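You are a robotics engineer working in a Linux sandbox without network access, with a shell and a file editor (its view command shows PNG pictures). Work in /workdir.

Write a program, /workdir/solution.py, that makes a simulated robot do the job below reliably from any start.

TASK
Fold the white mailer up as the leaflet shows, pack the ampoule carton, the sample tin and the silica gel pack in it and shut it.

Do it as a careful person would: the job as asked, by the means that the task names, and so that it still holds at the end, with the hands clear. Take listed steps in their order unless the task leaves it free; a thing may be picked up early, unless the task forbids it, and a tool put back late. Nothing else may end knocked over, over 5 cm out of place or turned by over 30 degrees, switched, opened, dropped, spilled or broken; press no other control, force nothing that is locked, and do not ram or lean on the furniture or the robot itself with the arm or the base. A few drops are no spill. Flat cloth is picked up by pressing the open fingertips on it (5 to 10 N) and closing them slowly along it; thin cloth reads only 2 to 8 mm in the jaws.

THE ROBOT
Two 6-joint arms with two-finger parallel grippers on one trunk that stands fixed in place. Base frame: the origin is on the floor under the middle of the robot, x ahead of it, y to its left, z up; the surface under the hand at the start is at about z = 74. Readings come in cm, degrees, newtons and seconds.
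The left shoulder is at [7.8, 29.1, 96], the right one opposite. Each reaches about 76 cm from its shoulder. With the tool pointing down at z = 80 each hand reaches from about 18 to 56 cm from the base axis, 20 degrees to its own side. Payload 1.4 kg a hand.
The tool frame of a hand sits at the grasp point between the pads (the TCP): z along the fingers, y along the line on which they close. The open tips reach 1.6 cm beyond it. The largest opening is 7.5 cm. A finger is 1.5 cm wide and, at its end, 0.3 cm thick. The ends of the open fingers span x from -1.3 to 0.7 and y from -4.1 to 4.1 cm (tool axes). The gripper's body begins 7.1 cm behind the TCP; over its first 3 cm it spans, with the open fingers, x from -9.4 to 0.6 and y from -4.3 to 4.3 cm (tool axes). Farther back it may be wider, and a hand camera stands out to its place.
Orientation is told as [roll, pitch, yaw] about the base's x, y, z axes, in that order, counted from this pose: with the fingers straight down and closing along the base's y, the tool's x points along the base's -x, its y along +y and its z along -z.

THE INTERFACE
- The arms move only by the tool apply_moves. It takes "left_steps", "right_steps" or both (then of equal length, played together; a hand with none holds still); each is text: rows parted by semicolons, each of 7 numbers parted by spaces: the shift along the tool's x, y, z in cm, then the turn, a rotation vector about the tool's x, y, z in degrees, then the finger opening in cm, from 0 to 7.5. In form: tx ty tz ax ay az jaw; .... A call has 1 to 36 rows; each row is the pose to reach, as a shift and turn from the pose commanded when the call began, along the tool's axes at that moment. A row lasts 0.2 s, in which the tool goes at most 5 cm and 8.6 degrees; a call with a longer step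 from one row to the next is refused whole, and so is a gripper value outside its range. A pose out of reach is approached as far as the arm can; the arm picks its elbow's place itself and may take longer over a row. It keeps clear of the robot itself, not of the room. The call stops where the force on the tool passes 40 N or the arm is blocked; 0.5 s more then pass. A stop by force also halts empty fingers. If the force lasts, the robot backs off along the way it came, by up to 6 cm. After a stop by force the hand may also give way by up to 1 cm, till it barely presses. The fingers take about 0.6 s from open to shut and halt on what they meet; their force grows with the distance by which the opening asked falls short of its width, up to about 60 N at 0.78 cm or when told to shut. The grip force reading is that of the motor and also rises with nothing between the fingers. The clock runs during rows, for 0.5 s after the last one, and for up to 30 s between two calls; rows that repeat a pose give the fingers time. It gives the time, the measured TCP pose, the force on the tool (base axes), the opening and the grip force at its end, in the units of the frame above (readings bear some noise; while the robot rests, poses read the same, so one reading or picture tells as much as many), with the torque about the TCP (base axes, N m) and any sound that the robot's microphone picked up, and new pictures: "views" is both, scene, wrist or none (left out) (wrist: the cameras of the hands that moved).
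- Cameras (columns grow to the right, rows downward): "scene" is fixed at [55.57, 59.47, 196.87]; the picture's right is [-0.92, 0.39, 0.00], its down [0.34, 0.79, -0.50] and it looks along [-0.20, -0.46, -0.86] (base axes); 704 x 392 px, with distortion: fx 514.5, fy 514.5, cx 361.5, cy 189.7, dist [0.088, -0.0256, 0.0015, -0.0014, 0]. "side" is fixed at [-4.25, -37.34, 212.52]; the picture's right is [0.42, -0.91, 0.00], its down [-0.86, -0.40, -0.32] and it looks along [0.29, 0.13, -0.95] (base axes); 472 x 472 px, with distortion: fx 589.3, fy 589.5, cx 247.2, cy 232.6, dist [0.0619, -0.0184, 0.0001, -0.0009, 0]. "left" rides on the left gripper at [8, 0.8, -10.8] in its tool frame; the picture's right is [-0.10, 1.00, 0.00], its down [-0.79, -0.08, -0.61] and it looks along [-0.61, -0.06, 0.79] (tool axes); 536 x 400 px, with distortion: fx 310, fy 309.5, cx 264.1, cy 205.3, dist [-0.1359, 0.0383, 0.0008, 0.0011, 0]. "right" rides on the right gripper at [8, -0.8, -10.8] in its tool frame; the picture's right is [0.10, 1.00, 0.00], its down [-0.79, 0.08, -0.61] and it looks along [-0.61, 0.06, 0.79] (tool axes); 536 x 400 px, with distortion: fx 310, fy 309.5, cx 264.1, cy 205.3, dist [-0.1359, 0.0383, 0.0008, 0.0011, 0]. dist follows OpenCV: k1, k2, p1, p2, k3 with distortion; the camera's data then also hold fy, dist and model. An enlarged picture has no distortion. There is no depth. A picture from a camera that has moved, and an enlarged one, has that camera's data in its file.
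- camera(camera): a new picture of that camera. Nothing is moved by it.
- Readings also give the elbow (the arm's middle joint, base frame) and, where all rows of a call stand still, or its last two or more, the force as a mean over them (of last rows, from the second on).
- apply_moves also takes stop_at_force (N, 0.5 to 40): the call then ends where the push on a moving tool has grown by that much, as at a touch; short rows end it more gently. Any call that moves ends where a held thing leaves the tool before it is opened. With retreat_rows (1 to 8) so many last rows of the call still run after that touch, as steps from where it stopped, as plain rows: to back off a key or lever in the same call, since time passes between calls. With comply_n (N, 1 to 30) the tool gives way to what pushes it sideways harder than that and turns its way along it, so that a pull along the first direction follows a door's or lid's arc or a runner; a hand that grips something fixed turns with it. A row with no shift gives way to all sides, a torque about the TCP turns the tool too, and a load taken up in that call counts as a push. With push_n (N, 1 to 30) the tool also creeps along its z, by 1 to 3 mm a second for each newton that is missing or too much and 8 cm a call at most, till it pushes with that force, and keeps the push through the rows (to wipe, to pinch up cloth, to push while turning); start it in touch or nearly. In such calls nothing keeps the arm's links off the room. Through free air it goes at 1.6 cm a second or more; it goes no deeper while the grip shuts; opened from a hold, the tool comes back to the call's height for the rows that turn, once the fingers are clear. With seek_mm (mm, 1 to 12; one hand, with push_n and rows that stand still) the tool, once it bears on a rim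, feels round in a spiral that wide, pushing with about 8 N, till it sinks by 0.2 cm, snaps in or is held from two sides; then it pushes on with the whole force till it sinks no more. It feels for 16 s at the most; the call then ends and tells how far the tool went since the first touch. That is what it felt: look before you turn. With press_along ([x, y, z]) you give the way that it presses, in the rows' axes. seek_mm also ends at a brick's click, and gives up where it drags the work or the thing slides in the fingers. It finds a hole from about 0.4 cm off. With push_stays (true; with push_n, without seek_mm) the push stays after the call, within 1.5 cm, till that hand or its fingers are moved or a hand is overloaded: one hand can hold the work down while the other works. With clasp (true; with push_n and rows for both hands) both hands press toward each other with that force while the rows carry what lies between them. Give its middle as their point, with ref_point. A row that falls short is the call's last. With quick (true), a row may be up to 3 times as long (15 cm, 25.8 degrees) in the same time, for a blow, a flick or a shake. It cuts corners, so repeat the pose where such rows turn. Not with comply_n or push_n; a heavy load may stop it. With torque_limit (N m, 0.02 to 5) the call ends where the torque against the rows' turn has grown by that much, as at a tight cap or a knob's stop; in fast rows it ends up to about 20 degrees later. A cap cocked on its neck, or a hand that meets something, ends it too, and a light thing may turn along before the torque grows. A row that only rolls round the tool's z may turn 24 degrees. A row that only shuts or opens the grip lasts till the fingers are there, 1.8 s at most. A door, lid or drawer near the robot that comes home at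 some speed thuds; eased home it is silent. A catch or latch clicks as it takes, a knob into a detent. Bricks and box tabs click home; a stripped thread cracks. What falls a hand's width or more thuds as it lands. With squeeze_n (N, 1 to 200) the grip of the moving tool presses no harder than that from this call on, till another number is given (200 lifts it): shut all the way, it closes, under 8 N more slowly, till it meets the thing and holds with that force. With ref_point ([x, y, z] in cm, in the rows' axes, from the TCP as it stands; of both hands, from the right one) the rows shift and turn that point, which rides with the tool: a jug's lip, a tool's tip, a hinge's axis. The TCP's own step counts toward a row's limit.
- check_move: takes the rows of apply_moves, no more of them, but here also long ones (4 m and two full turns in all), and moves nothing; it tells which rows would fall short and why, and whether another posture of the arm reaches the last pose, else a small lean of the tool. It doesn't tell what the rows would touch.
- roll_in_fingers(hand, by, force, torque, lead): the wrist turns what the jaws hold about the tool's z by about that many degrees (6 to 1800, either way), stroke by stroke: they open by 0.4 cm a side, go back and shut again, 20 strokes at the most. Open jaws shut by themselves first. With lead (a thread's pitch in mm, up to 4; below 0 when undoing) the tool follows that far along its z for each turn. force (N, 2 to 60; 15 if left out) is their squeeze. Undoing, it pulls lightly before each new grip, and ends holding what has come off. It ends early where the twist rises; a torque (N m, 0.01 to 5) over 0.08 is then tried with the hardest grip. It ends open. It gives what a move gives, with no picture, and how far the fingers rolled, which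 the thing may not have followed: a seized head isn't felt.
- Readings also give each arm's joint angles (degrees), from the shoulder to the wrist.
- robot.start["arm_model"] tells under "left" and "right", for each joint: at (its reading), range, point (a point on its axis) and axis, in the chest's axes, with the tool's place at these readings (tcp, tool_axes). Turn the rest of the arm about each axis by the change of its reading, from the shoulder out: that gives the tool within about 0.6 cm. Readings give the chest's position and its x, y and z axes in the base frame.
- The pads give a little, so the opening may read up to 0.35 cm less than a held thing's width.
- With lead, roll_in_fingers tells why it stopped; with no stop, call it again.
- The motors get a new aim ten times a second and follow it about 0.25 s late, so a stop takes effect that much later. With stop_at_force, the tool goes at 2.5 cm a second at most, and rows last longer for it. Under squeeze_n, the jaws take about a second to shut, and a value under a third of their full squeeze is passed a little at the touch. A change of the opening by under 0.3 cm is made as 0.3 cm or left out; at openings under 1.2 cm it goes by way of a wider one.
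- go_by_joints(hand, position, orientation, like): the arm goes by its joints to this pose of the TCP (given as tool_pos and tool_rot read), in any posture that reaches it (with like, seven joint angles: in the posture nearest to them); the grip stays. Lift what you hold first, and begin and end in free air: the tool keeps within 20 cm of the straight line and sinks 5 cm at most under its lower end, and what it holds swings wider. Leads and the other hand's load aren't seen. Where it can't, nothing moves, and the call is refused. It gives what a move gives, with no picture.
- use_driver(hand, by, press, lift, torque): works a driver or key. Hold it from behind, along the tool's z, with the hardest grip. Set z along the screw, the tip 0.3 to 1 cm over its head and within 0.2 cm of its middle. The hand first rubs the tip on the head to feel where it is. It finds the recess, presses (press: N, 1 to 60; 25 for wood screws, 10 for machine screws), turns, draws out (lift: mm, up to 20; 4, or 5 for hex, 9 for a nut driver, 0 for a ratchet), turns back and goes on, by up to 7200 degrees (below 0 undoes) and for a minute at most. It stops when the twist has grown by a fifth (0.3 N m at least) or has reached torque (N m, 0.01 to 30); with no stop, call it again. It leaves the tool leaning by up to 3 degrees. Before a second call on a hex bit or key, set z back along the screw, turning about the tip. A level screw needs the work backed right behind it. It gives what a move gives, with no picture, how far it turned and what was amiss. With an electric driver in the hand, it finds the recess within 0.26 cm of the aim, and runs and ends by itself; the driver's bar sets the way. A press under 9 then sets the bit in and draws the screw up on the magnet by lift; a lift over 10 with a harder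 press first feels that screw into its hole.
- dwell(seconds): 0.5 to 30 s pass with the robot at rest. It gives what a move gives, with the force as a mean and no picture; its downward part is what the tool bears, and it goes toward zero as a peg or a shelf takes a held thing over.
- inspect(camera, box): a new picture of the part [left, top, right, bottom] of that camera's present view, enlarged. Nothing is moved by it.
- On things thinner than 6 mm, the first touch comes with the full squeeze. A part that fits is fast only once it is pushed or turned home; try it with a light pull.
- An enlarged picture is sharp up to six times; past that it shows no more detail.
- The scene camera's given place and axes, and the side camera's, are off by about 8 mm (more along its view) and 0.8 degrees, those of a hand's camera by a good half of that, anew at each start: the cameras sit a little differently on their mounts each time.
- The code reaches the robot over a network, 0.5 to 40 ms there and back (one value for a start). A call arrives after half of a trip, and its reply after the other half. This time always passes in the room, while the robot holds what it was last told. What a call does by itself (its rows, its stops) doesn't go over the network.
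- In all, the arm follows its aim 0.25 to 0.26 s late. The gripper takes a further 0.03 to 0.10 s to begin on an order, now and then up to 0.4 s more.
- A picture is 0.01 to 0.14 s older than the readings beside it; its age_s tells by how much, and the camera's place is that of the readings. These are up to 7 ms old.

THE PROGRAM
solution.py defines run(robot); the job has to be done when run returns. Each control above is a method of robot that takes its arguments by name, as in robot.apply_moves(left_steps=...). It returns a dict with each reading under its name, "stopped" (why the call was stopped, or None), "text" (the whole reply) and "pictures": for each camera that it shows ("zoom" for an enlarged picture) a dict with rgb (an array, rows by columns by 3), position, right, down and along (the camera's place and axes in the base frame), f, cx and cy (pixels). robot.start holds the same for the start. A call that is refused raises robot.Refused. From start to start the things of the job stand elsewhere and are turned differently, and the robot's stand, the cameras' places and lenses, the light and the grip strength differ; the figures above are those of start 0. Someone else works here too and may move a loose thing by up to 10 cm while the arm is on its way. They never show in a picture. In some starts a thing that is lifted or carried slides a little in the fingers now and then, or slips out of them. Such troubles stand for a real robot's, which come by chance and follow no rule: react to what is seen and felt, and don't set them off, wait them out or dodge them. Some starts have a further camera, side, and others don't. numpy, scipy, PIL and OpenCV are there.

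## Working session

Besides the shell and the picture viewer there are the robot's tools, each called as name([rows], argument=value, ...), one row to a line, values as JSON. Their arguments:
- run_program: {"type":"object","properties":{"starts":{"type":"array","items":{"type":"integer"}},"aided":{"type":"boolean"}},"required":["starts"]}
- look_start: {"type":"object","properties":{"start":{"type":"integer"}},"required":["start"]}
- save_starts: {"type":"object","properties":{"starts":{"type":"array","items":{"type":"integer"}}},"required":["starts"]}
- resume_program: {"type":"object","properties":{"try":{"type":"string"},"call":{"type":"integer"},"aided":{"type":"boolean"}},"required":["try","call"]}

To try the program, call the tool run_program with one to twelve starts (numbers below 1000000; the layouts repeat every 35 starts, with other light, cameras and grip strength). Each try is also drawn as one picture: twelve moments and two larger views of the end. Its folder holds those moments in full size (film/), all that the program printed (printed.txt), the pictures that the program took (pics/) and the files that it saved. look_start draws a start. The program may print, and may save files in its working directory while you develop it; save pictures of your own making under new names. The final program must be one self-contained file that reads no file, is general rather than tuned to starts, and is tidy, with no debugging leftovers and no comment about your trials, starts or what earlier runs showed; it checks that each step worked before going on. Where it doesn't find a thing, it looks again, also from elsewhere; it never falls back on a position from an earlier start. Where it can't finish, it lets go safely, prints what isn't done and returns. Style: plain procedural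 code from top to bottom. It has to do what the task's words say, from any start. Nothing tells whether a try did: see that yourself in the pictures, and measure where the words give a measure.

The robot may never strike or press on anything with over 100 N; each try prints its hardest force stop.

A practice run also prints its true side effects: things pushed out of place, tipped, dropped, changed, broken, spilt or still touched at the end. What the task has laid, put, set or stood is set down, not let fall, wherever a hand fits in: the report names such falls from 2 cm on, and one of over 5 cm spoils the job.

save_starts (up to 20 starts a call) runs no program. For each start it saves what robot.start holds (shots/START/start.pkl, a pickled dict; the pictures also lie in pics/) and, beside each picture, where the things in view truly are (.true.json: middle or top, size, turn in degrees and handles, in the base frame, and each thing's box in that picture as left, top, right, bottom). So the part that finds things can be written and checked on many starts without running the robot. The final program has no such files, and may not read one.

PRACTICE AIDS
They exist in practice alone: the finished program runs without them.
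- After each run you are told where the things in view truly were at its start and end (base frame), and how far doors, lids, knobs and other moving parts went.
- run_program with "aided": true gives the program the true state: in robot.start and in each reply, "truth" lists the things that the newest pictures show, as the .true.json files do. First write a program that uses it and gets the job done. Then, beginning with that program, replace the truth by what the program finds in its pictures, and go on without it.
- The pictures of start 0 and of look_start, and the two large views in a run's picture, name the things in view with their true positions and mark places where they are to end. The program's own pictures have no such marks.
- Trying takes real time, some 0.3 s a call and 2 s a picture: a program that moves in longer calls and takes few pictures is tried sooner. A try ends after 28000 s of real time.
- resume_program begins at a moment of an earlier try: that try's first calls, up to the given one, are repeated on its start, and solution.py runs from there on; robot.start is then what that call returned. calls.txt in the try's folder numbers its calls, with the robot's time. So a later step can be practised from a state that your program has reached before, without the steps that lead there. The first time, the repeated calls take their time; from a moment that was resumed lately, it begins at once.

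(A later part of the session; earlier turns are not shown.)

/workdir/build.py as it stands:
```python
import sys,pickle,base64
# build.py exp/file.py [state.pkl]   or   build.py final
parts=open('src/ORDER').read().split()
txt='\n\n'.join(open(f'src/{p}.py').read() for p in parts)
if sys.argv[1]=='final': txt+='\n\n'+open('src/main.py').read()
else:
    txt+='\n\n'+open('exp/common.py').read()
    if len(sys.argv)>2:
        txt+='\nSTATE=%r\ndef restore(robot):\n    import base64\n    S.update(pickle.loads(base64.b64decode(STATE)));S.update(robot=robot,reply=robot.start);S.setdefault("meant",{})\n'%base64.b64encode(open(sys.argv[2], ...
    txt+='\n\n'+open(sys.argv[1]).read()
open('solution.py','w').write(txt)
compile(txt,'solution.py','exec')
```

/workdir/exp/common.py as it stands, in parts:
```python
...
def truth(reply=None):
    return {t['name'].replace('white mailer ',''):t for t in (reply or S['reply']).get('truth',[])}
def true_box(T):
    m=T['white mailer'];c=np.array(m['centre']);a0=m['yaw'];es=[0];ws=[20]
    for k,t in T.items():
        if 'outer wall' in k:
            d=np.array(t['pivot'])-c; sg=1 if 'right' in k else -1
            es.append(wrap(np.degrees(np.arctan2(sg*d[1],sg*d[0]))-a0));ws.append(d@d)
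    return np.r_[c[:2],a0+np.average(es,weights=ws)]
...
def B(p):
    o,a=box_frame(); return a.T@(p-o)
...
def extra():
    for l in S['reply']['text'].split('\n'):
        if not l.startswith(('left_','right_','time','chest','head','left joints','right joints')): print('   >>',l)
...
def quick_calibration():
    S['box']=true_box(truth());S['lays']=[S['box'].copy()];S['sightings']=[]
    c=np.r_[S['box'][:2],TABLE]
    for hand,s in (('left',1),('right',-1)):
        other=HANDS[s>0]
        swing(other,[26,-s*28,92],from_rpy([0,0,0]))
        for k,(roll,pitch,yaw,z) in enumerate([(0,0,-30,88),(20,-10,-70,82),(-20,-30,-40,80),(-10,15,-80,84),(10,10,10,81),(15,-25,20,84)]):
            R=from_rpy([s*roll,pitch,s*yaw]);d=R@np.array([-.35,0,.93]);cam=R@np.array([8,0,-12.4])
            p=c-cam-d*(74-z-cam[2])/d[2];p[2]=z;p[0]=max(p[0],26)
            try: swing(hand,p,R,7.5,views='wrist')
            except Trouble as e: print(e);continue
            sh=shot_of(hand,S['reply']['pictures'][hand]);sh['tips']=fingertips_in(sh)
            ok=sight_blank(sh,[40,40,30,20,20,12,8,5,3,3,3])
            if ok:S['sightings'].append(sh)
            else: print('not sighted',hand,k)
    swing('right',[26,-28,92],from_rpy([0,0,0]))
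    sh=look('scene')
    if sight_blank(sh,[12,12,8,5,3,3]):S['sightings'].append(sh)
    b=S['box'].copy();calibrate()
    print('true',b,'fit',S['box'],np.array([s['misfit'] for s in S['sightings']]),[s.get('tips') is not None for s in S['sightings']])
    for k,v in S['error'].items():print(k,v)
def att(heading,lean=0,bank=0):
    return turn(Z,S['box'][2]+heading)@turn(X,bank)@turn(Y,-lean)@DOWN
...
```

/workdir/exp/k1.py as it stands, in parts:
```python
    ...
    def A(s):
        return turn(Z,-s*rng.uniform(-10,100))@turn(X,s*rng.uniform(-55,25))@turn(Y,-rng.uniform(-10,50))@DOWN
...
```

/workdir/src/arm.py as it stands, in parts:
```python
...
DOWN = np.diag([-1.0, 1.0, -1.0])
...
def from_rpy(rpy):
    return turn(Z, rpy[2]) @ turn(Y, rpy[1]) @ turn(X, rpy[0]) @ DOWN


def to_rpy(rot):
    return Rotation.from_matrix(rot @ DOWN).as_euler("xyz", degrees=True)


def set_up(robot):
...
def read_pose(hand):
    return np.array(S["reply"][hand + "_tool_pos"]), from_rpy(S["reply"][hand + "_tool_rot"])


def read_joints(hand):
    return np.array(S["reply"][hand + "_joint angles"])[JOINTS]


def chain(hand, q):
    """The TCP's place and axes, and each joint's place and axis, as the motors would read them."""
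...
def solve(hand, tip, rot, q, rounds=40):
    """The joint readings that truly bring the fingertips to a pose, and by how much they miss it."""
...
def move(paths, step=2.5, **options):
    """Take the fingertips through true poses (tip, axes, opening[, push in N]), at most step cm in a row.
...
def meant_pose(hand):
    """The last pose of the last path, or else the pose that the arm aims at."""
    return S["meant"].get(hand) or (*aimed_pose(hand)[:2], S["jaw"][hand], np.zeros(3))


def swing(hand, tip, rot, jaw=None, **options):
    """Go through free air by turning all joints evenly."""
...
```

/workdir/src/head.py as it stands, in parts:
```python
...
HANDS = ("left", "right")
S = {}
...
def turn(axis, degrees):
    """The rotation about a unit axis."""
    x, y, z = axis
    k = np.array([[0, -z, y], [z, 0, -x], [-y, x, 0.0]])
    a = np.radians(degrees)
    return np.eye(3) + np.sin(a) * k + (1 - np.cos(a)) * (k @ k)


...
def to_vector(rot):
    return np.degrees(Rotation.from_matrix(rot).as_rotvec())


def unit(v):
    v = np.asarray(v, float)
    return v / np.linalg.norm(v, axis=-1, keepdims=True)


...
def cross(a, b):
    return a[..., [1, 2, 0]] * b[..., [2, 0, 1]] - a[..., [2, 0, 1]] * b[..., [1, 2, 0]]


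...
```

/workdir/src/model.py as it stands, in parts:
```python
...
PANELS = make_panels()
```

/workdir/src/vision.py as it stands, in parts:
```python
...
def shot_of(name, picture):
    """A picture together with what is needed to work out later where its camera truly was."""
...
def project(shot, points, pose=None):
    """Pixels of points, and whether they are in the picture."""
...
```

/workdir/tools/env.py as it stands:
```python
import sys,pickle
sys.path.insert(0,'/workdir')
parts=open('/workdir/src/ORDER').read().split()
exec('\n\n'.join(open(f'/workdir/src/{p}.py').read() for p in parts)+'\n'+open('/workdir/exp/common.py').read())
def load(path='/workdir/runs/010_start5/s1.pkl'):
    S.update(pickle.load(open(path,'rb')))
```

View /workdir/runs/020_start5/film.png

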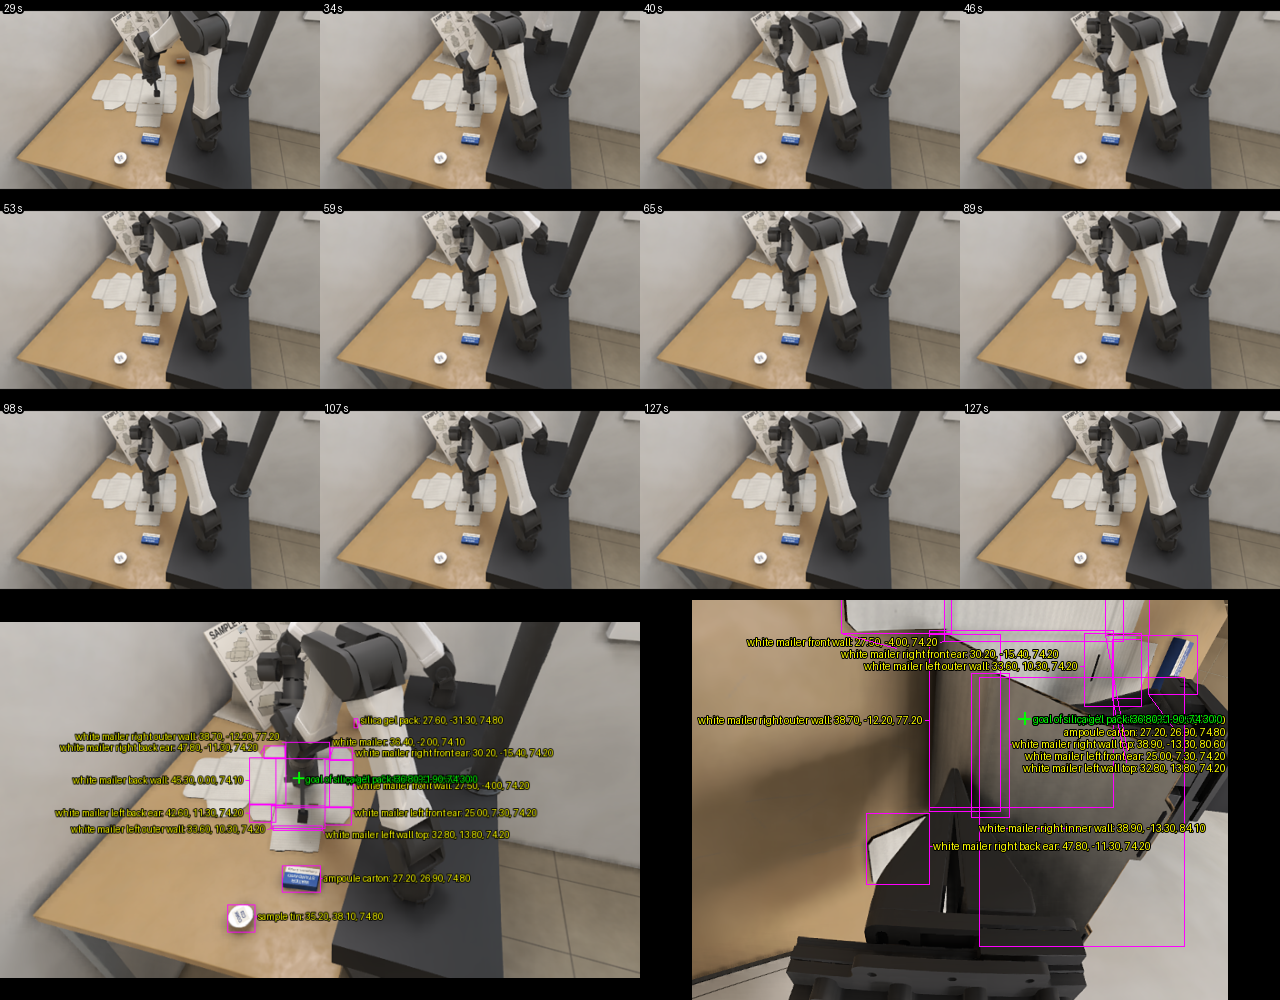

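```bash
cd /workdir && cat > tools/shape.py <<'EOF'
# hand and arm shape as convex pieces (tool frame, origin at TCP), distances by point sampling / GJK-like
from scipy.spatial import ConvexHull
def boxpts(x,y,z): return np.array([[a,b,c] for a in x for b in y for c in z],float)
def hand_pieces(jaw):
    out={}
    for s in(1,-1):
        j=jaw/2
        sec=lambda d,x0,t:boxpts((x0,.55),(s*j,s*(j+t)),(1.6-d,))
        out['f%d'%s]=np.vstack([sec(0,-.8,.3),sec(2.5,-3.05,.8)])
        out['g%d'%s]=np.vstack([sec(2.5,-3.05,.8),sec(6.7,-6.8,2.7 if jaw<3 else max(.8,2.7-(jaw-3)*.3)),sec(8.7,-7.8,max(.6,3.2-j*.7))])
    out['body']=np.vstack([boxpts((-9.4,.6),(-4.3,4.3),(-7.1,-10.1))])
    c=np.linspace(0,2*np.pi,10,endpoint=False)
    ring=lambda r,z,x=-4.4:np.c_[x+r*np.cos(c),r*np.sin(c),np.full(10,z)]
    out['motor']=np.vstack([ring(3.5,-10),ring(3.5,-19.5)])
    out['stalk']=boxpts((0,7),(-1,1),(-11,-13))
    out['cam']=boxpts((6.3,10.9),(-2.6,2.6),(-9.5,-14))
    return out
def gjk(A,B):
    """distance between the hulls of two point sets (0 if they overlap)"""
    v=A[0]-B[0];W=[v]
    for _ in range(30):
        w=A[np.argmin(A@v)]-B[np.argmax(B@v)]
        if v@v-v@w<1e-3*np.sqrt(v@v)+1e-9:break
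        W=np.array([*W,w]);best=None
        n=len(W)
        for m in range(1<<(n-1),1<<n):
            P=W[[i for i in range(n) if m>>i&1]]
            if len(P)==1:l=np.ones(1)
            else:
                E=P[1:]-P[0];t=np.linalg.solve(E@E.T+1e-12*np.eye(len(E)),-E@P[0]);l=np.r_[1-t.sum(),t]
            if (l>=-1e-9).all():
                u=l@P
                if best is None or u@u<best[0]@best[0]-1e-12:best=(u,P)
        v,W=best
        if v@v<1e-6 or len(W)==4:return 0.
    return np.sqrt(v@v)
EOF
cat > tmp/k.py <<'EOF'
exec(open('/workdir/tools/env.py').read());exec(open('/workdir/tools/shape.py').read());import re,collections
S['arm'],out=pickle.load(open('/workdir/runs/021_start5/k1.pkl','rb'))
k=0
for h in('right',):
    p,r,pts,ax=chain(h,S['arm'][h]['at']);print((pts-p)@r,ax@r)
for P,t in out:
    if 'other arm' in t and k<2:print(t[:900],'\n--');k+=1
def dist(P,i):
    G={h:{n:v@P[h][1].T+P[h][0][i] for n,v in hand_pieces(P[h][3]).items()} for h in HANDS}
    L=sorted((np.linalg.norm(a.mean(0)-b.mean(0)),m,n) for m,a in G['left'].items() for n,b in G['right'].items())
    return min((gjk(G['left'][m],G['right'][n]),m,n) for _,m,n in L[:25])
res=[];free=[]
for P,t in out[:300]:
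    m=re.search(r'row (\d+): the arm would meet the other arm; short by ([\d.]+)',t)
    if m and 'body' not in t: i=int(m[1])-1;res.append((i,m[2],*dist(P,i)))
    elif 'every row' in t: free.append(dist(P,35))
for r in sorted(res,key=lambda r:r[2]):print(r[0],r[1],'%.1f'%r[2],*r[3:],end=' | ')
print();print(len(free),[('%.1f'%f[0],*f[1:]) for f in sorted(free)[:40]])
EOF
python3 tmp/k.py
```

```text
[[ 20.43 -23.28   7.07]
 [ 18.99 -21.92   2.97]
 [ 14.05 -17.13 -22.51]
 [ -4.37   0.03 -24.03]
 [ -7.3    2.69 -16.63]
 [ -4.4   -0.   -13.1 ]] [[ 0.01  0.   -1.  ]
 [ 0.68  0.73  0.01]
 [ 0.68  0.73  0.01]
 [ 0.68  0.73  0.01]
 [ 0.73 -0.68 -0.  ]
 [-0.   -0.    1.  ]]
left hand would fall short: row 30 (row 30: the arm would meet the other arm; short by 0.4 cm and 0.0 degrees; another posture of the arm reaches the last pose) 
--
left hand would fall short: row 11 (row 11: the arm would meet the other arm; short by 0.3 cm and 0.0 degrees; no clear posture reaches the last pose from here; it does with the tool turned by [-24.0, 0.0, -18.0] degrees about the base axes) 
--
26 0.4 0.0 g1 body | 24 0.4 0.0 body motor | 35 0.4 0.0 g-1 body | 28 0.4 0.0 cam body | 29 0.4 0.0 body body | 30 0.4 0.0 g-1 f-1 | 20 0.4 0.0 body body | 26 0.3 0.0 body body | 33 0.3 0.0 body body | 33 0.4 0.0 cam cam | 35 0.3 0.0 body body | 34 0.4 0.0 body body | 33 0.3 0.0 g-1 f-1 | 22 0.4 0.1 body f1 | 16 0.4 0.4 body f1 | 29 0.4 0.6 body f1 | 29 0.4 0.6 cam f1 | 35 0.3 0.8 g-1 body | 17 0.3 0.9 body g1 | 20 0.4 1.0 body g-1 | 17 0.4 1.0 body f1 | 18 0.4 1.8 body body | 10 0.4 2.1 body body | 27 0.3 2.2 motor body | 33 0.4 2.5 body motor | 27 0.4 2.7 body g1 | 8 0.4 3.0 motor body | 11 0.4 3.1 body g1 | 15 0.4 3.3 body f1 | 22 0.4 3.4 body body | 10 0.3 3.5 body body | 34 0.3 3.8 body motor | 34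 0.3 4.2 body f1 | 32 0.4 4.6 body g-1 | 9 0.4 4.7 motor body | 10 0.4 5.8 body motor | 15 0.3 6.4 body body | 
245 [('0.0', 'body', 'body'), ('0.0', 'body', 'body'), ('0.0', 'body', 'body'), ('0.0', 'body', 'body'), ('0.0', 'body', 'body'), ('0.0', 'body', 'body'), ('0.0', 'body', 'body'), ('0.0', 'body', 'body'), ('0.0', 'body', 'body'), ('0.0', 'body', 'body'), ('0.0', 'body', 'body'), ('0.0', 'body', 'body'), ('0.0', 'body', 'body'), ('0.0', 'body', 'body'), ('0.0', 'body', 'body'), ('0.0', 'body', 'body'), ('0.0', 'body', 'body'), ('0.0', 'body', 'body'), ('0.0', 'body', 'body'), ('0.0', 'body', 'body'), ('0.0', 'body', 'body'), ('0.0', 'body', 'body'), ('0.0', 'body', 'body'), ('0.0', 'body', 'body'), ('0.0', 'body', 'body'), ('0.0', 'body', 'body'), ('0.0', 'body', 'body'), ('0.0', 'body', 'body'), ('0.0', 'body', 'body'), ('0.0', 'body', 'body'), ('0.0', 'body', 'body'), ('0.0', 'body', 'body'), ('0.0', 'body', 'body'), ('0.0', 'body', 'body'), ('0.0', 'body', 'body'), ('0.0', 'body', 'body'), ('0.0', 'body', 'body'), ('0.0', 'body', 'body'), ('0.0', 'body', 'body'), ('0.0', 'body', 'body')]
```

```bash
cd /workdir && cat > exp/k1.py <<'EOF'
def ik(h,p,R,q):
    for _ in range(40):
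        now,nr,pts,ax=chain(h,q);miss=np.r_[p-now,np.radians(20*to_vector(R@nr.T))]
        if np.linalg.norm(miss)<.02:return q
        J=np.vstack([cross(ax,now-pts).T,20*ax.T]);st=np.degrees(np.linalg.solve(J.T@J+.5*np.eye(6),J.T@miss))
        L=S['arm'][h]['limits'];q=np.clip(q+st*min(1,25/abs(st).max()),L[:,0]+3,L[:,1]-3)
def run(robot):
    set_up(robot);rng=np.random.default_rng(1);out=[]
    def A(s):
        return turn(Z,-s*rng.uniform(-10,100))@turn(X,s*rng.uniform(-55,25))@turn(Y,-rng.uniform(-10,45))@DOWN
    swing('right',[28,-34,100],from_rpy([0,0,0]))
    for k in range(20):
        while True:
            R=A(1);p=np.array([36,2,88.])
            if ik('left',p,R,read_joints('left')) is not None:break
        jaw=rng.choice([0,7.5])
        try:robot.go_by_joints(hand='left',position=list(p),orientation=list(to_rpy(R)))
        except robot.Refused as e:print(e);continue
        S['reply']=robot.apply_moves(left_steps=';'.join(['0 0 0 0 0 0 %g'%jaw]*4))
        L=(*read_pose('left'),read_joints('left'),jaw);n=0
        while n<25:
            R=A(-1);h='right';body=n>=20
            if body: a=np.array([rng.uniform(30,36),rng.uniform(-45,-20),rng.uniform(75,90)]);b=a+[-18,rng.uniform(-5,15),0]
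            else: a=p+[rng.uniform(-10,8),-24,rng.uniform(-8,10)];b=a+26*Y
            ps=np.linspace(a,b,36);q=read_joints(h);qs=[]
            for x in ps:
                q=ik(h,x,R,q)
                if q is None:break
                qs.append(q)
            if len(qs)<24:continue
            ps=ps[:len(qs)];j=rng.choice([0,7.5]);p0,r0=S['aim'][h];n+=1
            try:t=robot.check_move(right_steps=';'.join(' '.join('%.3f'%v for v in(*(r0.T@(x-p0)),*to_vector(r0.T@R),j)) for x in ps))['text']
            except robot.Refused as e:t='REFUSED '+str(e)
            out.append((L,(ps,R,np.array(qs),j),t))
    pickle.dump((S['arm'],out),open('k1.pkl','wb'))
EOF
python3 build.py exp/k1.py
```

```text
(no output)
```

run_program(starts=[5], aided=true)

```text
start 5: the program ran to its end; ended at 85 s after 541 calls; force stops 0; side effects: none; picture: runs/022_start5/film.png
truly, at the start (base frame, cm): white mailer middle [35.9, -1.4, 74.1], turned -77.0 degrees; ampoule carton middle [27.2, 26.9, 74.8], turned 8.0 degrees; white mailer inside top [36.3, -1.3, 74.3], turned -77.0 degrees; sample tin middle [35.2, 38.1, 74.8], turned -43.0 degrees; silica gel pack middle [27.6, -31.3, 74.8], turned 17.0 degrees; white mailer left inner wall middle [31.5, 17.9, 74.1], turned to 0.0 degrees (shut 90.0, open 0.0); white mailer left wall top middle [32.3, 14.4, 74.1], turned to 0.0 degrees (shut 90.0, open 0.0); white mailer front wall middle [27.0, -3.4, 74.1], turned to 0.0 degrees (shut 90.0, open 0.0); white mailer left back ear middle [42.1, 12.0, 74.1], turned to 0.0 degrees (shut 90.0, open 0.0); white mailer right front ear middle [29.7, -14.7, 74.1], turned to -0.0 degrees (shut 90.0, open 0.0); white mailer left outer wall middle [33.1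, 10.9, 74.1], turned to -0.0 degrees (shut 90.0, open 0.0); white mailer left front ear middle [24.5, 8.0, 74.1], turned to -0.0 degrees (shut 90.0, open 0.0); white mailer right outer wall middle [38.7, -13.6, 74.1], turned to -0.0 degrees (shut 90.0, open 0.0); white mailer left lid wing middle [51.3, 13.0, 74.1], turned to 0.0 degrees (shut 90.0, open 0.0); white mailer right wall top middle [39.5, -17.1, 74.1], turned to 0.0 degrees (shut 90.0, open 0.0); white mailer back wall middle [44.8, 0.7, 74.1], turned to -0.0 degrees (shut 90.0, open 0.0)
truly, at the end (base frame, cm): white mailer middle [35.9, -1.4, 74.1], turned -77.0 degrees; ampoule carton middle [27.2, 26.9, 74.8], turned 8.0 degrees; white mailer inside top [36.3, -1.3, 74.3], turned -77.0 degrees; sample tin middle [35.2, 38.1, 74.8], turned -43.0 degrees; silica gel pack middle [27.6, -31.3, 74.8], turned 17.0 degrees; white mailer back wall middle [44.8, 0.7, 74.1], turned to -0.0 degrees (shut 90.0, open 0.0); white mailer left outer wall middle [33.1, 10.9, 74.1], turned to -0.0 degrees (shut 90.0, open 0.0); white mailer front wall middle [27.0, -3.4, 74.1], turned to 0.0 degrees (shut 90.0, open 0.0); white mailer left back ear middle [42.1, 12.0, 74.1], turned to 0.0 degrees (shut 90.0, open 0.0); white mailer left wall top middle [32.3, 14.4, 74.1], turned to 0.0 degrees (shut 90.0, open 0.0); white mailer left front ear middle [24.5, 8.0, 74.1], turned to -0.0 degrees (shut 90.0, open 0.0); white mailer left inner wall middle [31.5, 17.9, 74.1], turned to 0.0 degrees (shut 90.0, open 0.0); white mailer right outer wall middle [38.7, -13.6, 74.1], turned to -0.0 degrees (shut 90.0, open 0.0); white mailer right back ear middle [47.3, -10.7, 74.1], turned to 0.0 degrees (shut 90.0, open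 0.0); white mailer lid middle [53.6, 2.7, 74.1], turned to -0.0 degrees (shut 90.0, open 0.0); white mailer left lid wing middle [51.3, 13.0, 74.1], turned to 0.0 degrees (shut 90.0, open 0.0)
truly, parts that move: white mailer left inner wall turns from 90 (shut) to 0 (open) degrees: 0 at the start, 0 to 0 on the way, 0 at the end; white mailer left wall top turns from 90 (shut) to 0 (open) degrees: 0 at the start, 0 to 0 on the way, 0 at the end; white mailer front wall turns from 90 (shut) to 0 (open) degrees: 0 at the start, 0 to 0 on the way, 0 at the end; white mailer left back ear turns from 90 (shut) to 0 (open) degrees: 0 at the start, 0 to 0 on the way, 0 at the end; white mailer right front ear turns from 90 (shut) to 0 (open) degrees: -0 at the start, -0 to -0 on the way, -0 at the end; white mailer left outer wall turns from 90 (shut) to 0 (open) degrees: -0 at the start, -0 to -0 on the way, -0 at the end; white mailer left front ear turns from 90 (shut) to 0 (open) degrees: -0 at the start, -0 to -0 on the way, -0 at the end; white mailer right outer wall turns from 90 (shut) to 0 (open) degrees: -0 at the start, -0 to -0 on the way, -0 at the end
```

```bash
cd /workdir && cat > tmp/k.py <<'EOF'
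exec(open('/workdir/tools/env.py').read());exec(open('/workdir/tools/shape.py').read());import re,collections,glob
S['arm'],out=pickle.load(open(sorted(glob.glob('/workdir/runs/*/k1.pkl'))[-1],'rb'))
print(collections.Counter(m for *_,t in out for m in set(re.findall(r'row \d+: ([a-zA-Z\' ]+)',t))))
def geo(h,p,R,q,jaw):
    G={n:(v@R.T+p,0) for n,v in hand_pieces(jaw).items()}
    _,_,pts,ax=chain(h,q);j5=p+R@[-4.4,0,-16.9]
    G['w5']=(np.array([j5-3*ax[4],j5+3*ax[4]]),3);G['w45']=(np.array([j5,pts[3]]),3);G['fore']=(np.array([pts[3],pts[2]]),4)
    return G
def dist(L,P,i):
    A=geo('left',*L);Bb=geo('right',P[0][i],P[1],P[2][i],P[3])
    K=sorted((np.linalg.norm(a[0].mean(0)-b[0].mean(0))-(10 if 'fore' in(m,n) else 0),m,n) for m,a in A.items() for n,b in Bb.items())
    return min((gjk(A[m][0],Bb[n][0])-A[m][1]-Bb[n][1],m,n) for _,m,n in K[:35])
res=[];free=[]
for L,P,t in out:
    m=re.search(r'row (\d+): the arm would meet the other arm; short by ([\d.]+)',t)
    if m and 'body' not in t and int(m[1])>1: i=int(m[1])-1;res.append((i,m[2],*dist(L,P,i)))
    elif 'every row' in t and P[0][-1][1]>-1: free.append(min(dist(L,P,i) for i in(len(P[0])-1,len(P[0])-6)))
D=collections.defaultdict(list)
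for r in res:D[tuple(sorted(x.rstrip('-1') for x in r[3:]))].append(r[2])
for k,v in sorted(D.items()):print(k,len(v),np.percentile(v,[0,25,50,75,100]).round(1))
print();print(len(free),[('%.1f'%f[0],*f[1:]) for f in sorted(free)[:12]])
for L,P,t in out:
    m=re.search(r"row (\d+): the arm would meet the robot's body",t)
    if m and int(m[1])>1:
        i=int(m[1])-1;G=geo('right',P[0][i],P[1],P[2][i],P[3]);b=min((v[0][:,0].min()-v[1],n,v[0][v[0][:,0].argmin()]) for n,v in G.items() if v[0][:,2].min()-v[1]<90 and n!='fore');print('%.1f %s %.0f %.0f'%(b[0],b[1],b[2][1],b[2][2]),end=' | ')
EOF
python3 tmp/k.py
```

```text
Counter({'the arm would meet the other arm': 293, "the arm would meet the robot's body": 94})
('body', 'body') 122 [0.  0.  0.  0.2 4.8]
('body', 'cam') 2 [0. 0. 0. 0. 0.]
('body', 'f') 38 [0.  0.  0.  0.2 4.8]
('body', 'fore') 3 [-0.6  1.2  3.1  3.4  3.7]
('body', 'g') 38 [0.  0.  0.6 2.8 5.4]
('body', 'motor') 13 [0.  0.  1.  1.9 2.5]
('body', 'stalk') 1 [0. 0. 0. 0. 0.]
('body', 'w45') 2 [-0.1 -0.  -0.  -0.  -0. ]
('body', 'w5') 52 [-0.5  1.3  2.3  3.1  5.4]
('cam', 'w5') 1 [-0.3 -0.3 -0.3 -0.3 -0.3]
('fore', 'fore') 2 [-1.1 -0.5  0.2  0.8  1.5]
('fore', 'w5') 3 [3.4 3.8 4.2 4.3 4.3]
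('g', 'g') 1 [0.4 0.4 0.4 0.4 0.4]
('g', 'w5') 6 [2.5 3.7 4.1 4.7 6.6]
('motor', 'w5') 1 [4.1 4.1 4.1 4.1 4.1]
('w5', 'w5') 2 [3.8 4.  4.3 4.6 4.8]

102 [('-1.5', 'fore', 'fore'), ('-1.1', 'cam', 'w5'), ('-1.0', 'fore', 'body'), ('-0.4', 'fore', 'body'), ('0.0', 'body', 'body'), ('0.0', 'body', 'body'), ('0.0', 'body', 'body'), ('0.0', 'body', 'body'), ('0.0', 'body', 'body'), ('0.0', 'body', 'body'), ('0.0', 'body', 'body'), ('0.0', 'body', 'body')]
6.5 cam -23 90 | 10.3 cam -29 91 | 16.9 g1 -29 83 | 17.1 cam -28 92 | 3.7 cam -40 93 | 5.3 cam -39 91 | 16.0 f1 -21 82 | 19.0 g1 -22 95 | 7.8 cam -45 92 | 16.5 body -30 92 | 14.5 body -17 95 | 0.0 cam -45 92 | 13.8 cam -39 84 | 6.5 cam -40 89 | 15.9 f1 -26 85 | 4.1 cam -38 90 | 7.6 cam -35 91 | 14.4 cam -41 87 | 12.8 cam -48 77 | 4.7 cam -38 93 | 16.0 f1 -39 79 | 10.6 cam -38 93 | 7.0 cam -21 89 | 2.9 cam -41 90 | 7.8 cam -32 93 | 12.7 cam -32 85 | 8.6 cam -28 89 | 2.9 cam -47 88 | 11.8 f1 -22 87 | 10.4 cam -28 96 | 18.9 f1 -26 78 | 8.3 cam -21 91 | 18.5 f1 -24 83 | 18.7 body -32 84 | 6.9 cam -47 90 | 13.8 cam -32 83 | 7.4 cam -44 82 | 14.8 body -8 92 | 6.3 cam -33 93 | 15.0 cam -32 88 | 17.6 g1 -23 83 | 18.4 body -23 91 | 13.3 cam -50 79 | 13.8 cam -46 86 | 17.9 g1 -19 94 | 13.6 cam -38 87 | 15.4 f1 -40 77 | 15.8 f1 -20 84 | 13.1 f1 -26 90 | 7.7 cam -37 95 | 13.2 cam -47 80 | 14.4 cam -29 85 | 17.1 g1 -18 82 | 3.2 cam -20 91 | 15.4 f1 -35 88 | 7.8 cam -55 84 | 15.7 f1 -35 85 | 11.1 cam -36 88 | 2.2 cam -49 77 | 15.7 f1 -29 81 | 10.0 f1 -33 87 | 16.1 g1 -18 93 | 13.0 cam -42 83 | 15.6 g1 -26 94 | 18.5 g1 -25 91 | 10.4 cam -30 92 | 14.8 cam -41 87 | 8.2 cam -34 93 | 4.9 cam -45 94 | 11.6 cam -48 83 | 13.6 cam -44 86 | 2.8 cam -43 92 | 13.1 cam -38 86 | 17.7 g1 -28 88 | 15.8 f1 -36 81 | 17.3 g1 -39 84 | 1.0 cam -42 89 | 12.3 cam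 -33 90 | 15.8 cam -49 81 | 13.8 cam -24 85 | 18.1 f1 -24 91 | 14.5 cam -22 86 | 13.6 g1 -9 92 | 3.1 cam -39 96 | 16.0 f1 -25 88 | 14.5 g1 -43 91 | 17.9 g1 -29 92 | 16.6 body -22 89 | 15.6 g1 -16 90 | 19.5 g-1 -32 91 | 
```

```bash
cd /workdir && cat > tmp/k2.py <<'EOF'
exec(open('/workdir/tools/env.py').read());import re,collections,glob
S['arm'],out=pickle.load(open(sorted(glob.glob('/workdir/runs/*/k1.pkl'))[-1],'rb'))
def fr(h,p,R,q,jaw):
    _,_,pts,ax=chain(h,q);return p,R,pts
rows=[];body=[]
for L,P,t in out:
    m=re.search(r'row (\d+): the arm would meet the (other arm|robot.s body); short by ([\d.]+)',t)
    ok=[]
    if m and int(m[1])>1:
        i=int(m[1])-1;d=unit(P[0][1]-P[0][0])
        if float(m[3])<1:
            f=fr('right',P[0][i]-.0*d,P[1],P[2][i],P[3])
            (rows if m[2]=='other arm' else body).append((fr('left',*L),f,1))
        ok=range(0,i-1,3)
    elif 'every row' in t: ok=range(len(P[0])-1,0,-3)
    for i in ok: rows.append((fr('left',*L),fr('right',P[0][i],P[1],P[2][i],P[3]),0))
A=[[np.array([r[s][k] for r in rows]) for k in range(3)] for s in(0,1)];hit=np.array([r[2] for r in rows])==1
def segd(a,b,c,d):
    t=np.linspace(0,1,25)[:,None,None];P=a+t*(b-a);e=d-c
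    u=np.clip(((P-c)*e).sum(-1)/((e*e).sum(-1)+1e-9),0,1)
    return np.linalg.norm(P-c-u[...,None]*e,axis=-1).min(0)
def caps(F,v):
    p,R,pts=F;T=lambda x,z:p+R@np.array([x,0,z])
    return [(T(v[0],v[1]),T(v[2],v[3]),v[4]),(T(-4.4,-16.9),pts[:,3],v[5]),(pts[:,3],pts[:,2],v[6]),(T(v[7],v[8]),T(v[9],v[10]),v[11])]
def D(v):
    return np.array([segd(a[0],a[1],b[0],b[1])-a[2]-b[2] for a in caps(A[0],v) for b in caps(A[1],v)])
def res(v):
    d=D(v).min(0);return np.where(hit,d,np.minimum(d,0)*.5)
for v0 in([0,-2,-4.4,-17,4,4,4,-4.4,-10,-4.4,-17,4],[0,0,0,-10,3,4,4,-4.4,-10,-4.4,-17,5]):
    r=least_squares(res,np.array(v0,float),loss='soft_l1',f_scale=.3,max_nfev=40);e=res(r.x)
    print(r.x.round(1),np.percentile(e[hit],[0,5,25,50,75,95,100]).round(2),e[~hit].min(),np.bincount(D(r.x).argmin(0)[hit],minlength=16))
Bd=[np.array([r[1][k] for r in body]) for k in range(3)]
c=caps(Bd,r.x)
for i in range(0,len(body),3):print(Bd[0][i].round(),c[3][0][i].round(),c[1][0][i].round(),c[1][1][i].round())
EOF
python3 tmp/k2.py
```

```text
[ -3.   10.8   3.3 -46.2   0.4   6.2   2.7  -3.9 -13.   -6.7 -19.6   5.9] [-3.22 -1.87 -0.59  0.14  1.04  4.25  5.76] -1.4894939430396397 [ 23   0   0   8   0   1   0  31   0   1   0   3   7  26   0 148]
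[ -3.2   9.    6.5 -34.1   0.4   6.3   2.7  -4.  -12.8  -6.8 -19.6   5.9] [-3.2  -1.86 -0.63  0.12  1.06  4.19  6.61] -1.5137621109999504 [ 20   0   0   8   0   2   0  32   0   1   0   2   6  34   0 143]
[ 22. -20.  81.] [ 21. -19.  94.] [ 20. -19.  98.] [ 18. -20. 105.]
[ 22. -19.  78.] [ 22. -14.  90.] [ 22. -14.  94.] [ 22. -14. 101.]
[ 20. -23.  81.] [ 28. -27.  91.] [ 30. -28.  94.] [ 34. -28. 100.]
[ 20. -29.  84.] [ 23. -30.  97.] [ 24. -31. 101.] [ 25. -31. 108.]
[ 24. -30.  80.] [ 29. -40.  87.] [ 30. -44.  90.] [ 33. -45.  96.]
[ 21. -32.  87.] [ 17. -41.  97.] [ 16. -44.  99.] [ 17. -45. 106.]
[ 21. -36.  75.] [ 24. -43.  86.] [ 25. -46.  89.] [ 28. -48.  95.]
[ 18. -28.  85.] [ 25. -34.  95.] [ 27. -36.  98.] [ 30. -36. 105.]
[ 18. -18.  87.] [ 18. -22. 100.] [ 17. -24. 103.] [ 14. -26. 110.]
[ 17. -40.  79.] [ 18. -48.  91.] [ 17. -50.  94.] [ 18. -52. 101.]
[ 20. -26.  79.] [ 28. -27.  89.] [ 30. -28.  93.] [ 34. -28.  99.]
[ 20. -27.  77.] [ 25. -31.  89.] [ 27. -33.  92.] [ 31. -33.  98.]
[ 18. -37.  76.] [ 22. -45.  86.] [ 23. -48.  89.] [ 26. -51.  95.]
[ 21. -23.  78.] [ 24. -20.  91.] [ 24. -20.  95.] [ 25. -20. 102.]
[ 21. -38.  76.] [ 24. -43.  87.] [ 25. -45.  91.] [ 28. -47.  97.]
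[ 29. -31.  81.] [ 28. -37.  93.] [ 27. -39.  96.] [ 26. -39. 103.]
[ 17. -28.  88.] [ 20. -27. 101.] [ 21. -28. 105.] [ 22. -28. 112.]
[ 24. -15.  80.] [ 20. -18.  92.] [ 19. -19.  96.] [ 16. -22. 102.]
[ 17. -39.  88.] [ 22. -42. 100.] [ 24. -43. 104.] [ 25. -44. 111.]
[ 19. -27.  80.] [ 25. -30.  91.] [ 26. -31.  95.] [ 28. -31. 102.]
[ 14. -34.  86.] [ 21. -36.  98.] [ 23. -37. 101.] [ 27. -39. 107.]
[ 19. -26.  87.] [ 21. -27. 100.] [ 20. -28. 104.] [ 19. -28. 112.]
[ 27. -31.  78.] [ 30. -40.  87.] [ 30. -44.  90.] [ 33. -45.  96.]
[ 22. -35.  77.] [ 22. -40.  89.] [ 22. -42.  93.] [ 23. -42. 100.]
[ 22. -23.  80.] [ 24. -29.  93.] [ 24. -31.  96.] [ 24. -31. 103.]
[ 22. -39.  79.] [ 23. -36.  92.] [ 23. -36.  96.] [ 23. -36. 103.]
[ 18. -36.  75.] [ 28. -40.  84.] [ 30. -42.  86.] [ 35. -44.  91.]
[ 29. -17.  77.] [ 29. -23.  89.] [ 29. -25.  92.] [ 26. -26.  99.]
[ 20. -26.  86.] [ 24. -26.  99.] [ 24. -27. 103.] [ 25. -27. 110.]
[ 20. -17.  84.] [ 22. -23.  96.] [ 22. -25.  99.] [ 20. -26. 106.]
```

```bash
cd /workdir
ls shots/0 shots/0/pics; python3 - <<'EOF'
import json,glob,collections
c=collections.Counter()
for f in glob.glob('/workdir/shots/*/pics/*.true.json'):
    d=json.load(open(f)); d=d if isinstance(d,list) else d.get('things',d)
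    for t in d: c[t['name']]+=1
print({k:v for k,v in c.items() if 'white mailer ' not in k})
print([t for t in d if 'white mailer ' not in t['name']])
EOF
```

```text
shots/0:
pics
start.pkl

shots/0/pics:
000_left.json
000_left.png
000_left.true.json
000_right.json
000_right.png
000_right.true.json
000_scene.json
000_scene.png
000_scene.true.json
000_side.json
000_side.png
000_side.true.json
{'white mailer': 140, 'ampoule carton': 140, 'sample tin': 140, 'silica gel pack': 140}
[{'name': 'white mailer', 'centre': [30.7, -6.6, 74.1], 'size': [18.6, 11.8, 0.3], 'yaw': -102.0, 'tilt': 0, 'foot_top_z': [74.0, 74.3], 'box': [27, 3, 211, 141]}, {'name': 'ampoule carton', 'centre': [58.4, 9.2, 74.8], 'size': [7.0, 4.2, 1.7], 'yaw': 164.0, 'tilt': 0, 'foot_top_z': [74.0, 75.7], 'box': [263, 235, 301, 278]}, {'name': 'sample tin', 'centre': [50.8, 27.5, 74.8], 'size': [4.6, 4.6, 1.7], 'yaw': -59.0, 'tilt': 0, 'foot_top_z': [74.0, 75.7], 'box': [395, 195, 431, 226]}, {'name': 'silica gel pack', 'centre': [34.2, -35.2, 74.8], 'size': [5.0, 3.2, 1.7], 'yaw': 8.0, 'tilt': 0, 'foot_top_z': [74.0, 75.7]}]
```

```bash
cd /workdir && cat > tmp/o.py <<'EOF'
exec(open('/workdir/tools/env.py').read());import json
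k=2.2;xs=np.arange(90,5,-1/k);ys=np.arange(60,-60,-1/k)
G=np.stack([*np.meshgrid(xs,ys,indexing='ij'),np.full((len(xs),len(ys)),74.)],-1)
tiles=[]
for s in range(35):
    st=pickle.load(open(f'/workdir/shots/{s}/start.pkl','rb'));S['error']={}
    sh=shot_of('scene',st['pictures']['scene']);px,ins=project(sh,G)
    im=cv2.remap(np.ascontiguousarray(sh['rgb']),px[...,0].astype('f4'),px[...,1].astype('f4'),1)*ins[...,None]
    im=np.ascontiguousarray(im.astype('u1'))
    P=lambda x,y:(int((60-y)*k),int((90-x)*k))
    for p in PANELS.values(): cv2.polylines(im,[np.array([P(37.5+y,-x) for x,y in p[3]])],True,(0,0,255),1)
    for t in json.load(open(f'/workdir/shots/{s}/pics/000_scene.true.json')):
        if 'mailer' not in t['name']: cv2.circle(im,P(*t['centre'][:2]),6,(0,255,0),1)
    cv2.putText(im,str(s),(3,14),0,.5,(255,255,0),1);tiles.append(im)
tiles.append(tiles[0]*0)
cv2.imwrite('/workdir/tmp/m.png',np.vstack([np.hstack(tiles[i:i+6]) for i in range(0,36,6)])[...,::-1])
EOF
python3 tmp/o.py
```

```text
Traceback (most recent call last):
  File "/workdir/tmp/o.py", line 13, in <module>
    if 'mailer' not in t['name']: cv2.circle(im,P(*t['centre'][:2]),6,(0,255,0),1)
                       ~^^^^^^^^
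TypeError: string indices must be integers, not 'str'
```

View /workdir/tmp/m.png

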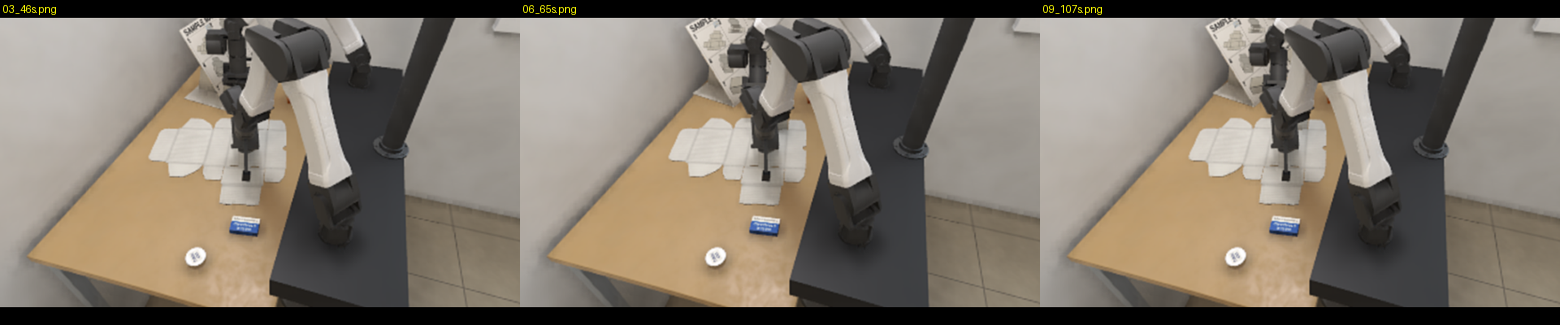

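```bash
cd /workdir && sed -i "s/000_scene.true.json')):/000_scene.true.json'))['things']:/" tmp/o.py && python3 tmp/o.py && echo ok
```

```text
ok
```

View /workdir/tmp/m.png

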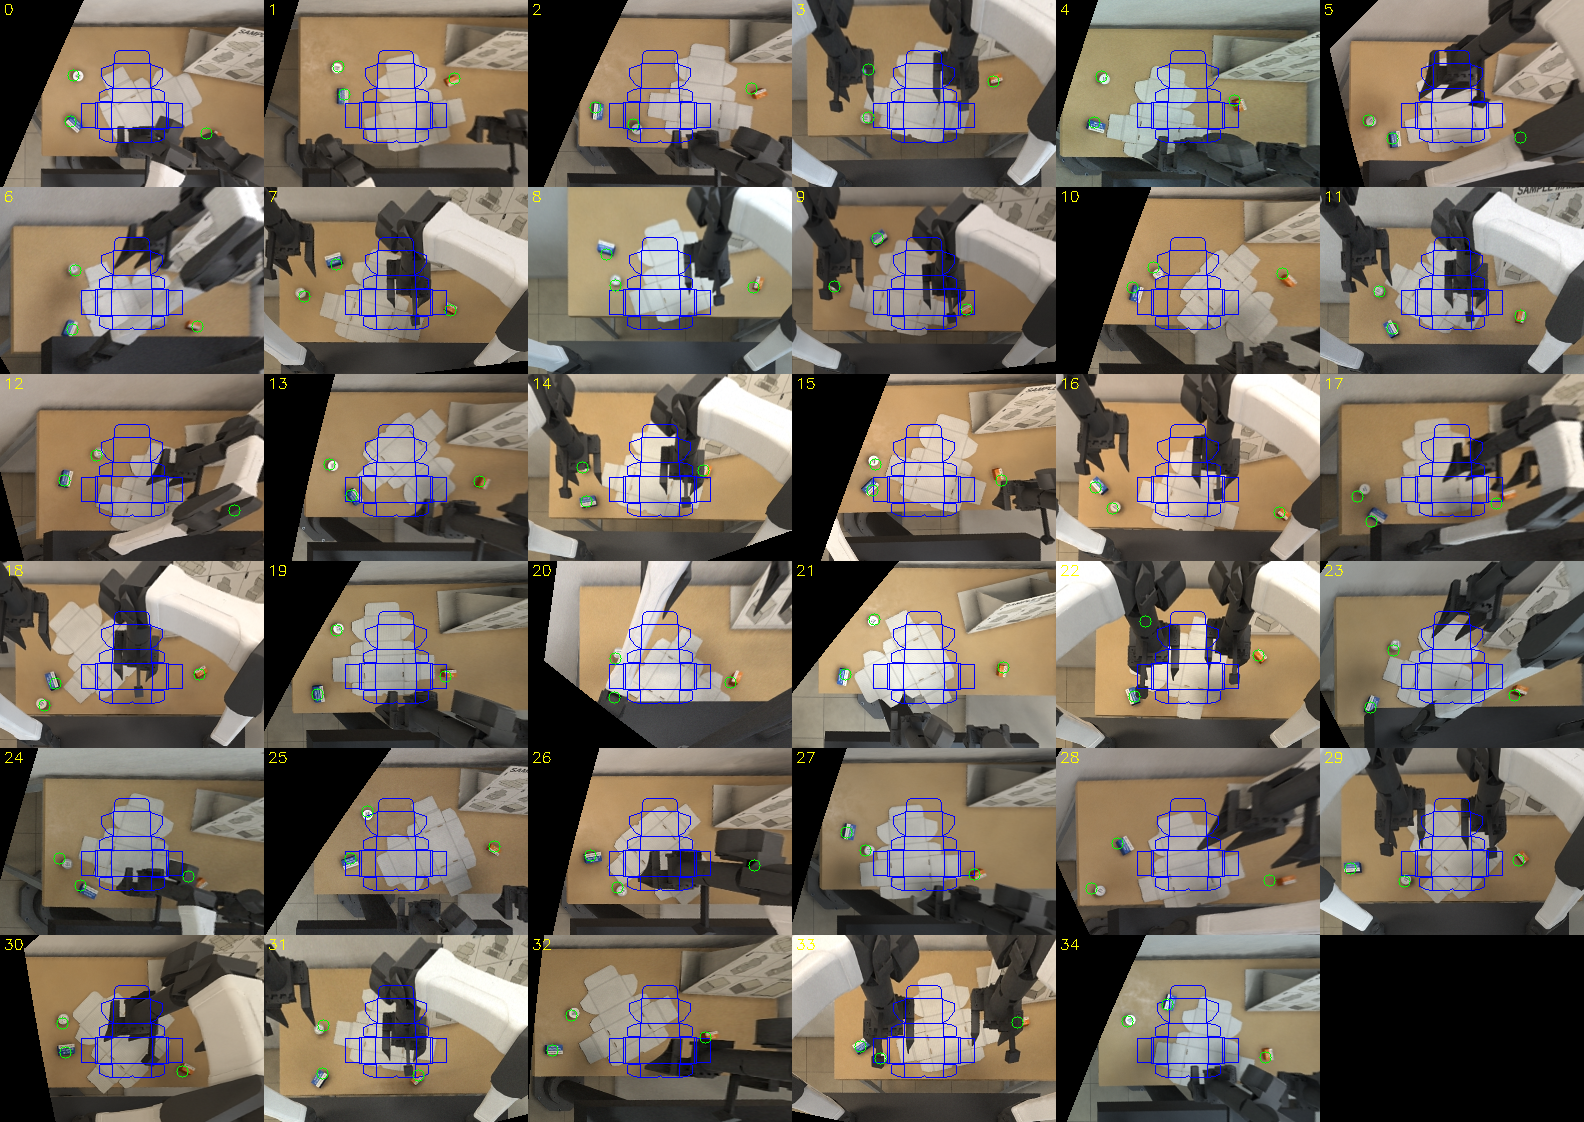

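```bash
cd /workdir
cat >> exp/common.py <<'EOF'
def resync(hand):
    p,r=read_pose(hand);S['reply']=S['robot'].go_by_joints(hand=hand,position=[float(v) for v in p],orientation=[float(v) for v in to_rpy(r)]);S['aim'][hand]=(p,r);S['meant'].pop(hand,None)
def rebox(cam='side'):
    T=truth(S['robot'].camera(camera=cam));S['box']=true_box(T);return S['box']
EOF
cat > exp/e8.py <<'EOF'
def run(robot):
    restore(robot)
    swing('left',[28,28,92],from_rpy([0,0,0]))
    h='right'
    for N,dx,dy,da,e in((10,0,0,-30,(0,0)),(10,0,0,30,(0,0)),(18,0,0,-30,(0,0)),(12,5,0,0,(0,0)),(12,-5,0,0,(0,0)),(12,0,5,0,(0,0)),(12,0,0,30,(12.5,0))):
        b=rebox();R=att(110,10,0);p=W(*e,.28)
        move({h:[(p+4*Z,R,7.5),(p+.6*Z,R,7.5)]});move({h:[(p-.2*Z,R,7.5)]},step=.3)
        f0=S['reply'][h+'_contact_force'];b=rebox();o=np.r_[b[:2],p[2]]
        move({h:[(o+turn(Z,da*t)@(p-o)-.2*Z+t*np.array([dx,dy,0]),turn(Z,da*t)@R,7.5) for t in(.0,.25,.5,.75,1)]},step=.6,push_n=N,press_along=[float(v) for v in S['aim'][h][1].T@-Z])
        f1=S['reply'][h+'_contact_force'];extra();b1=rebox()
        move({h:[(meant_pose(h)[0]+4*Z,*meant_pose(h)[1:3])]});d=read_pose(h)[0]-S['aim'][h][0];resync(h)
        print(N,dx,dy,da,f0,f1,'moved',b1-b,rebox()-b,'creep',d)
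EOF
python3 build.py exp/e8.py runs/010_start5/s1.pkl
```

```text
(no output)
```

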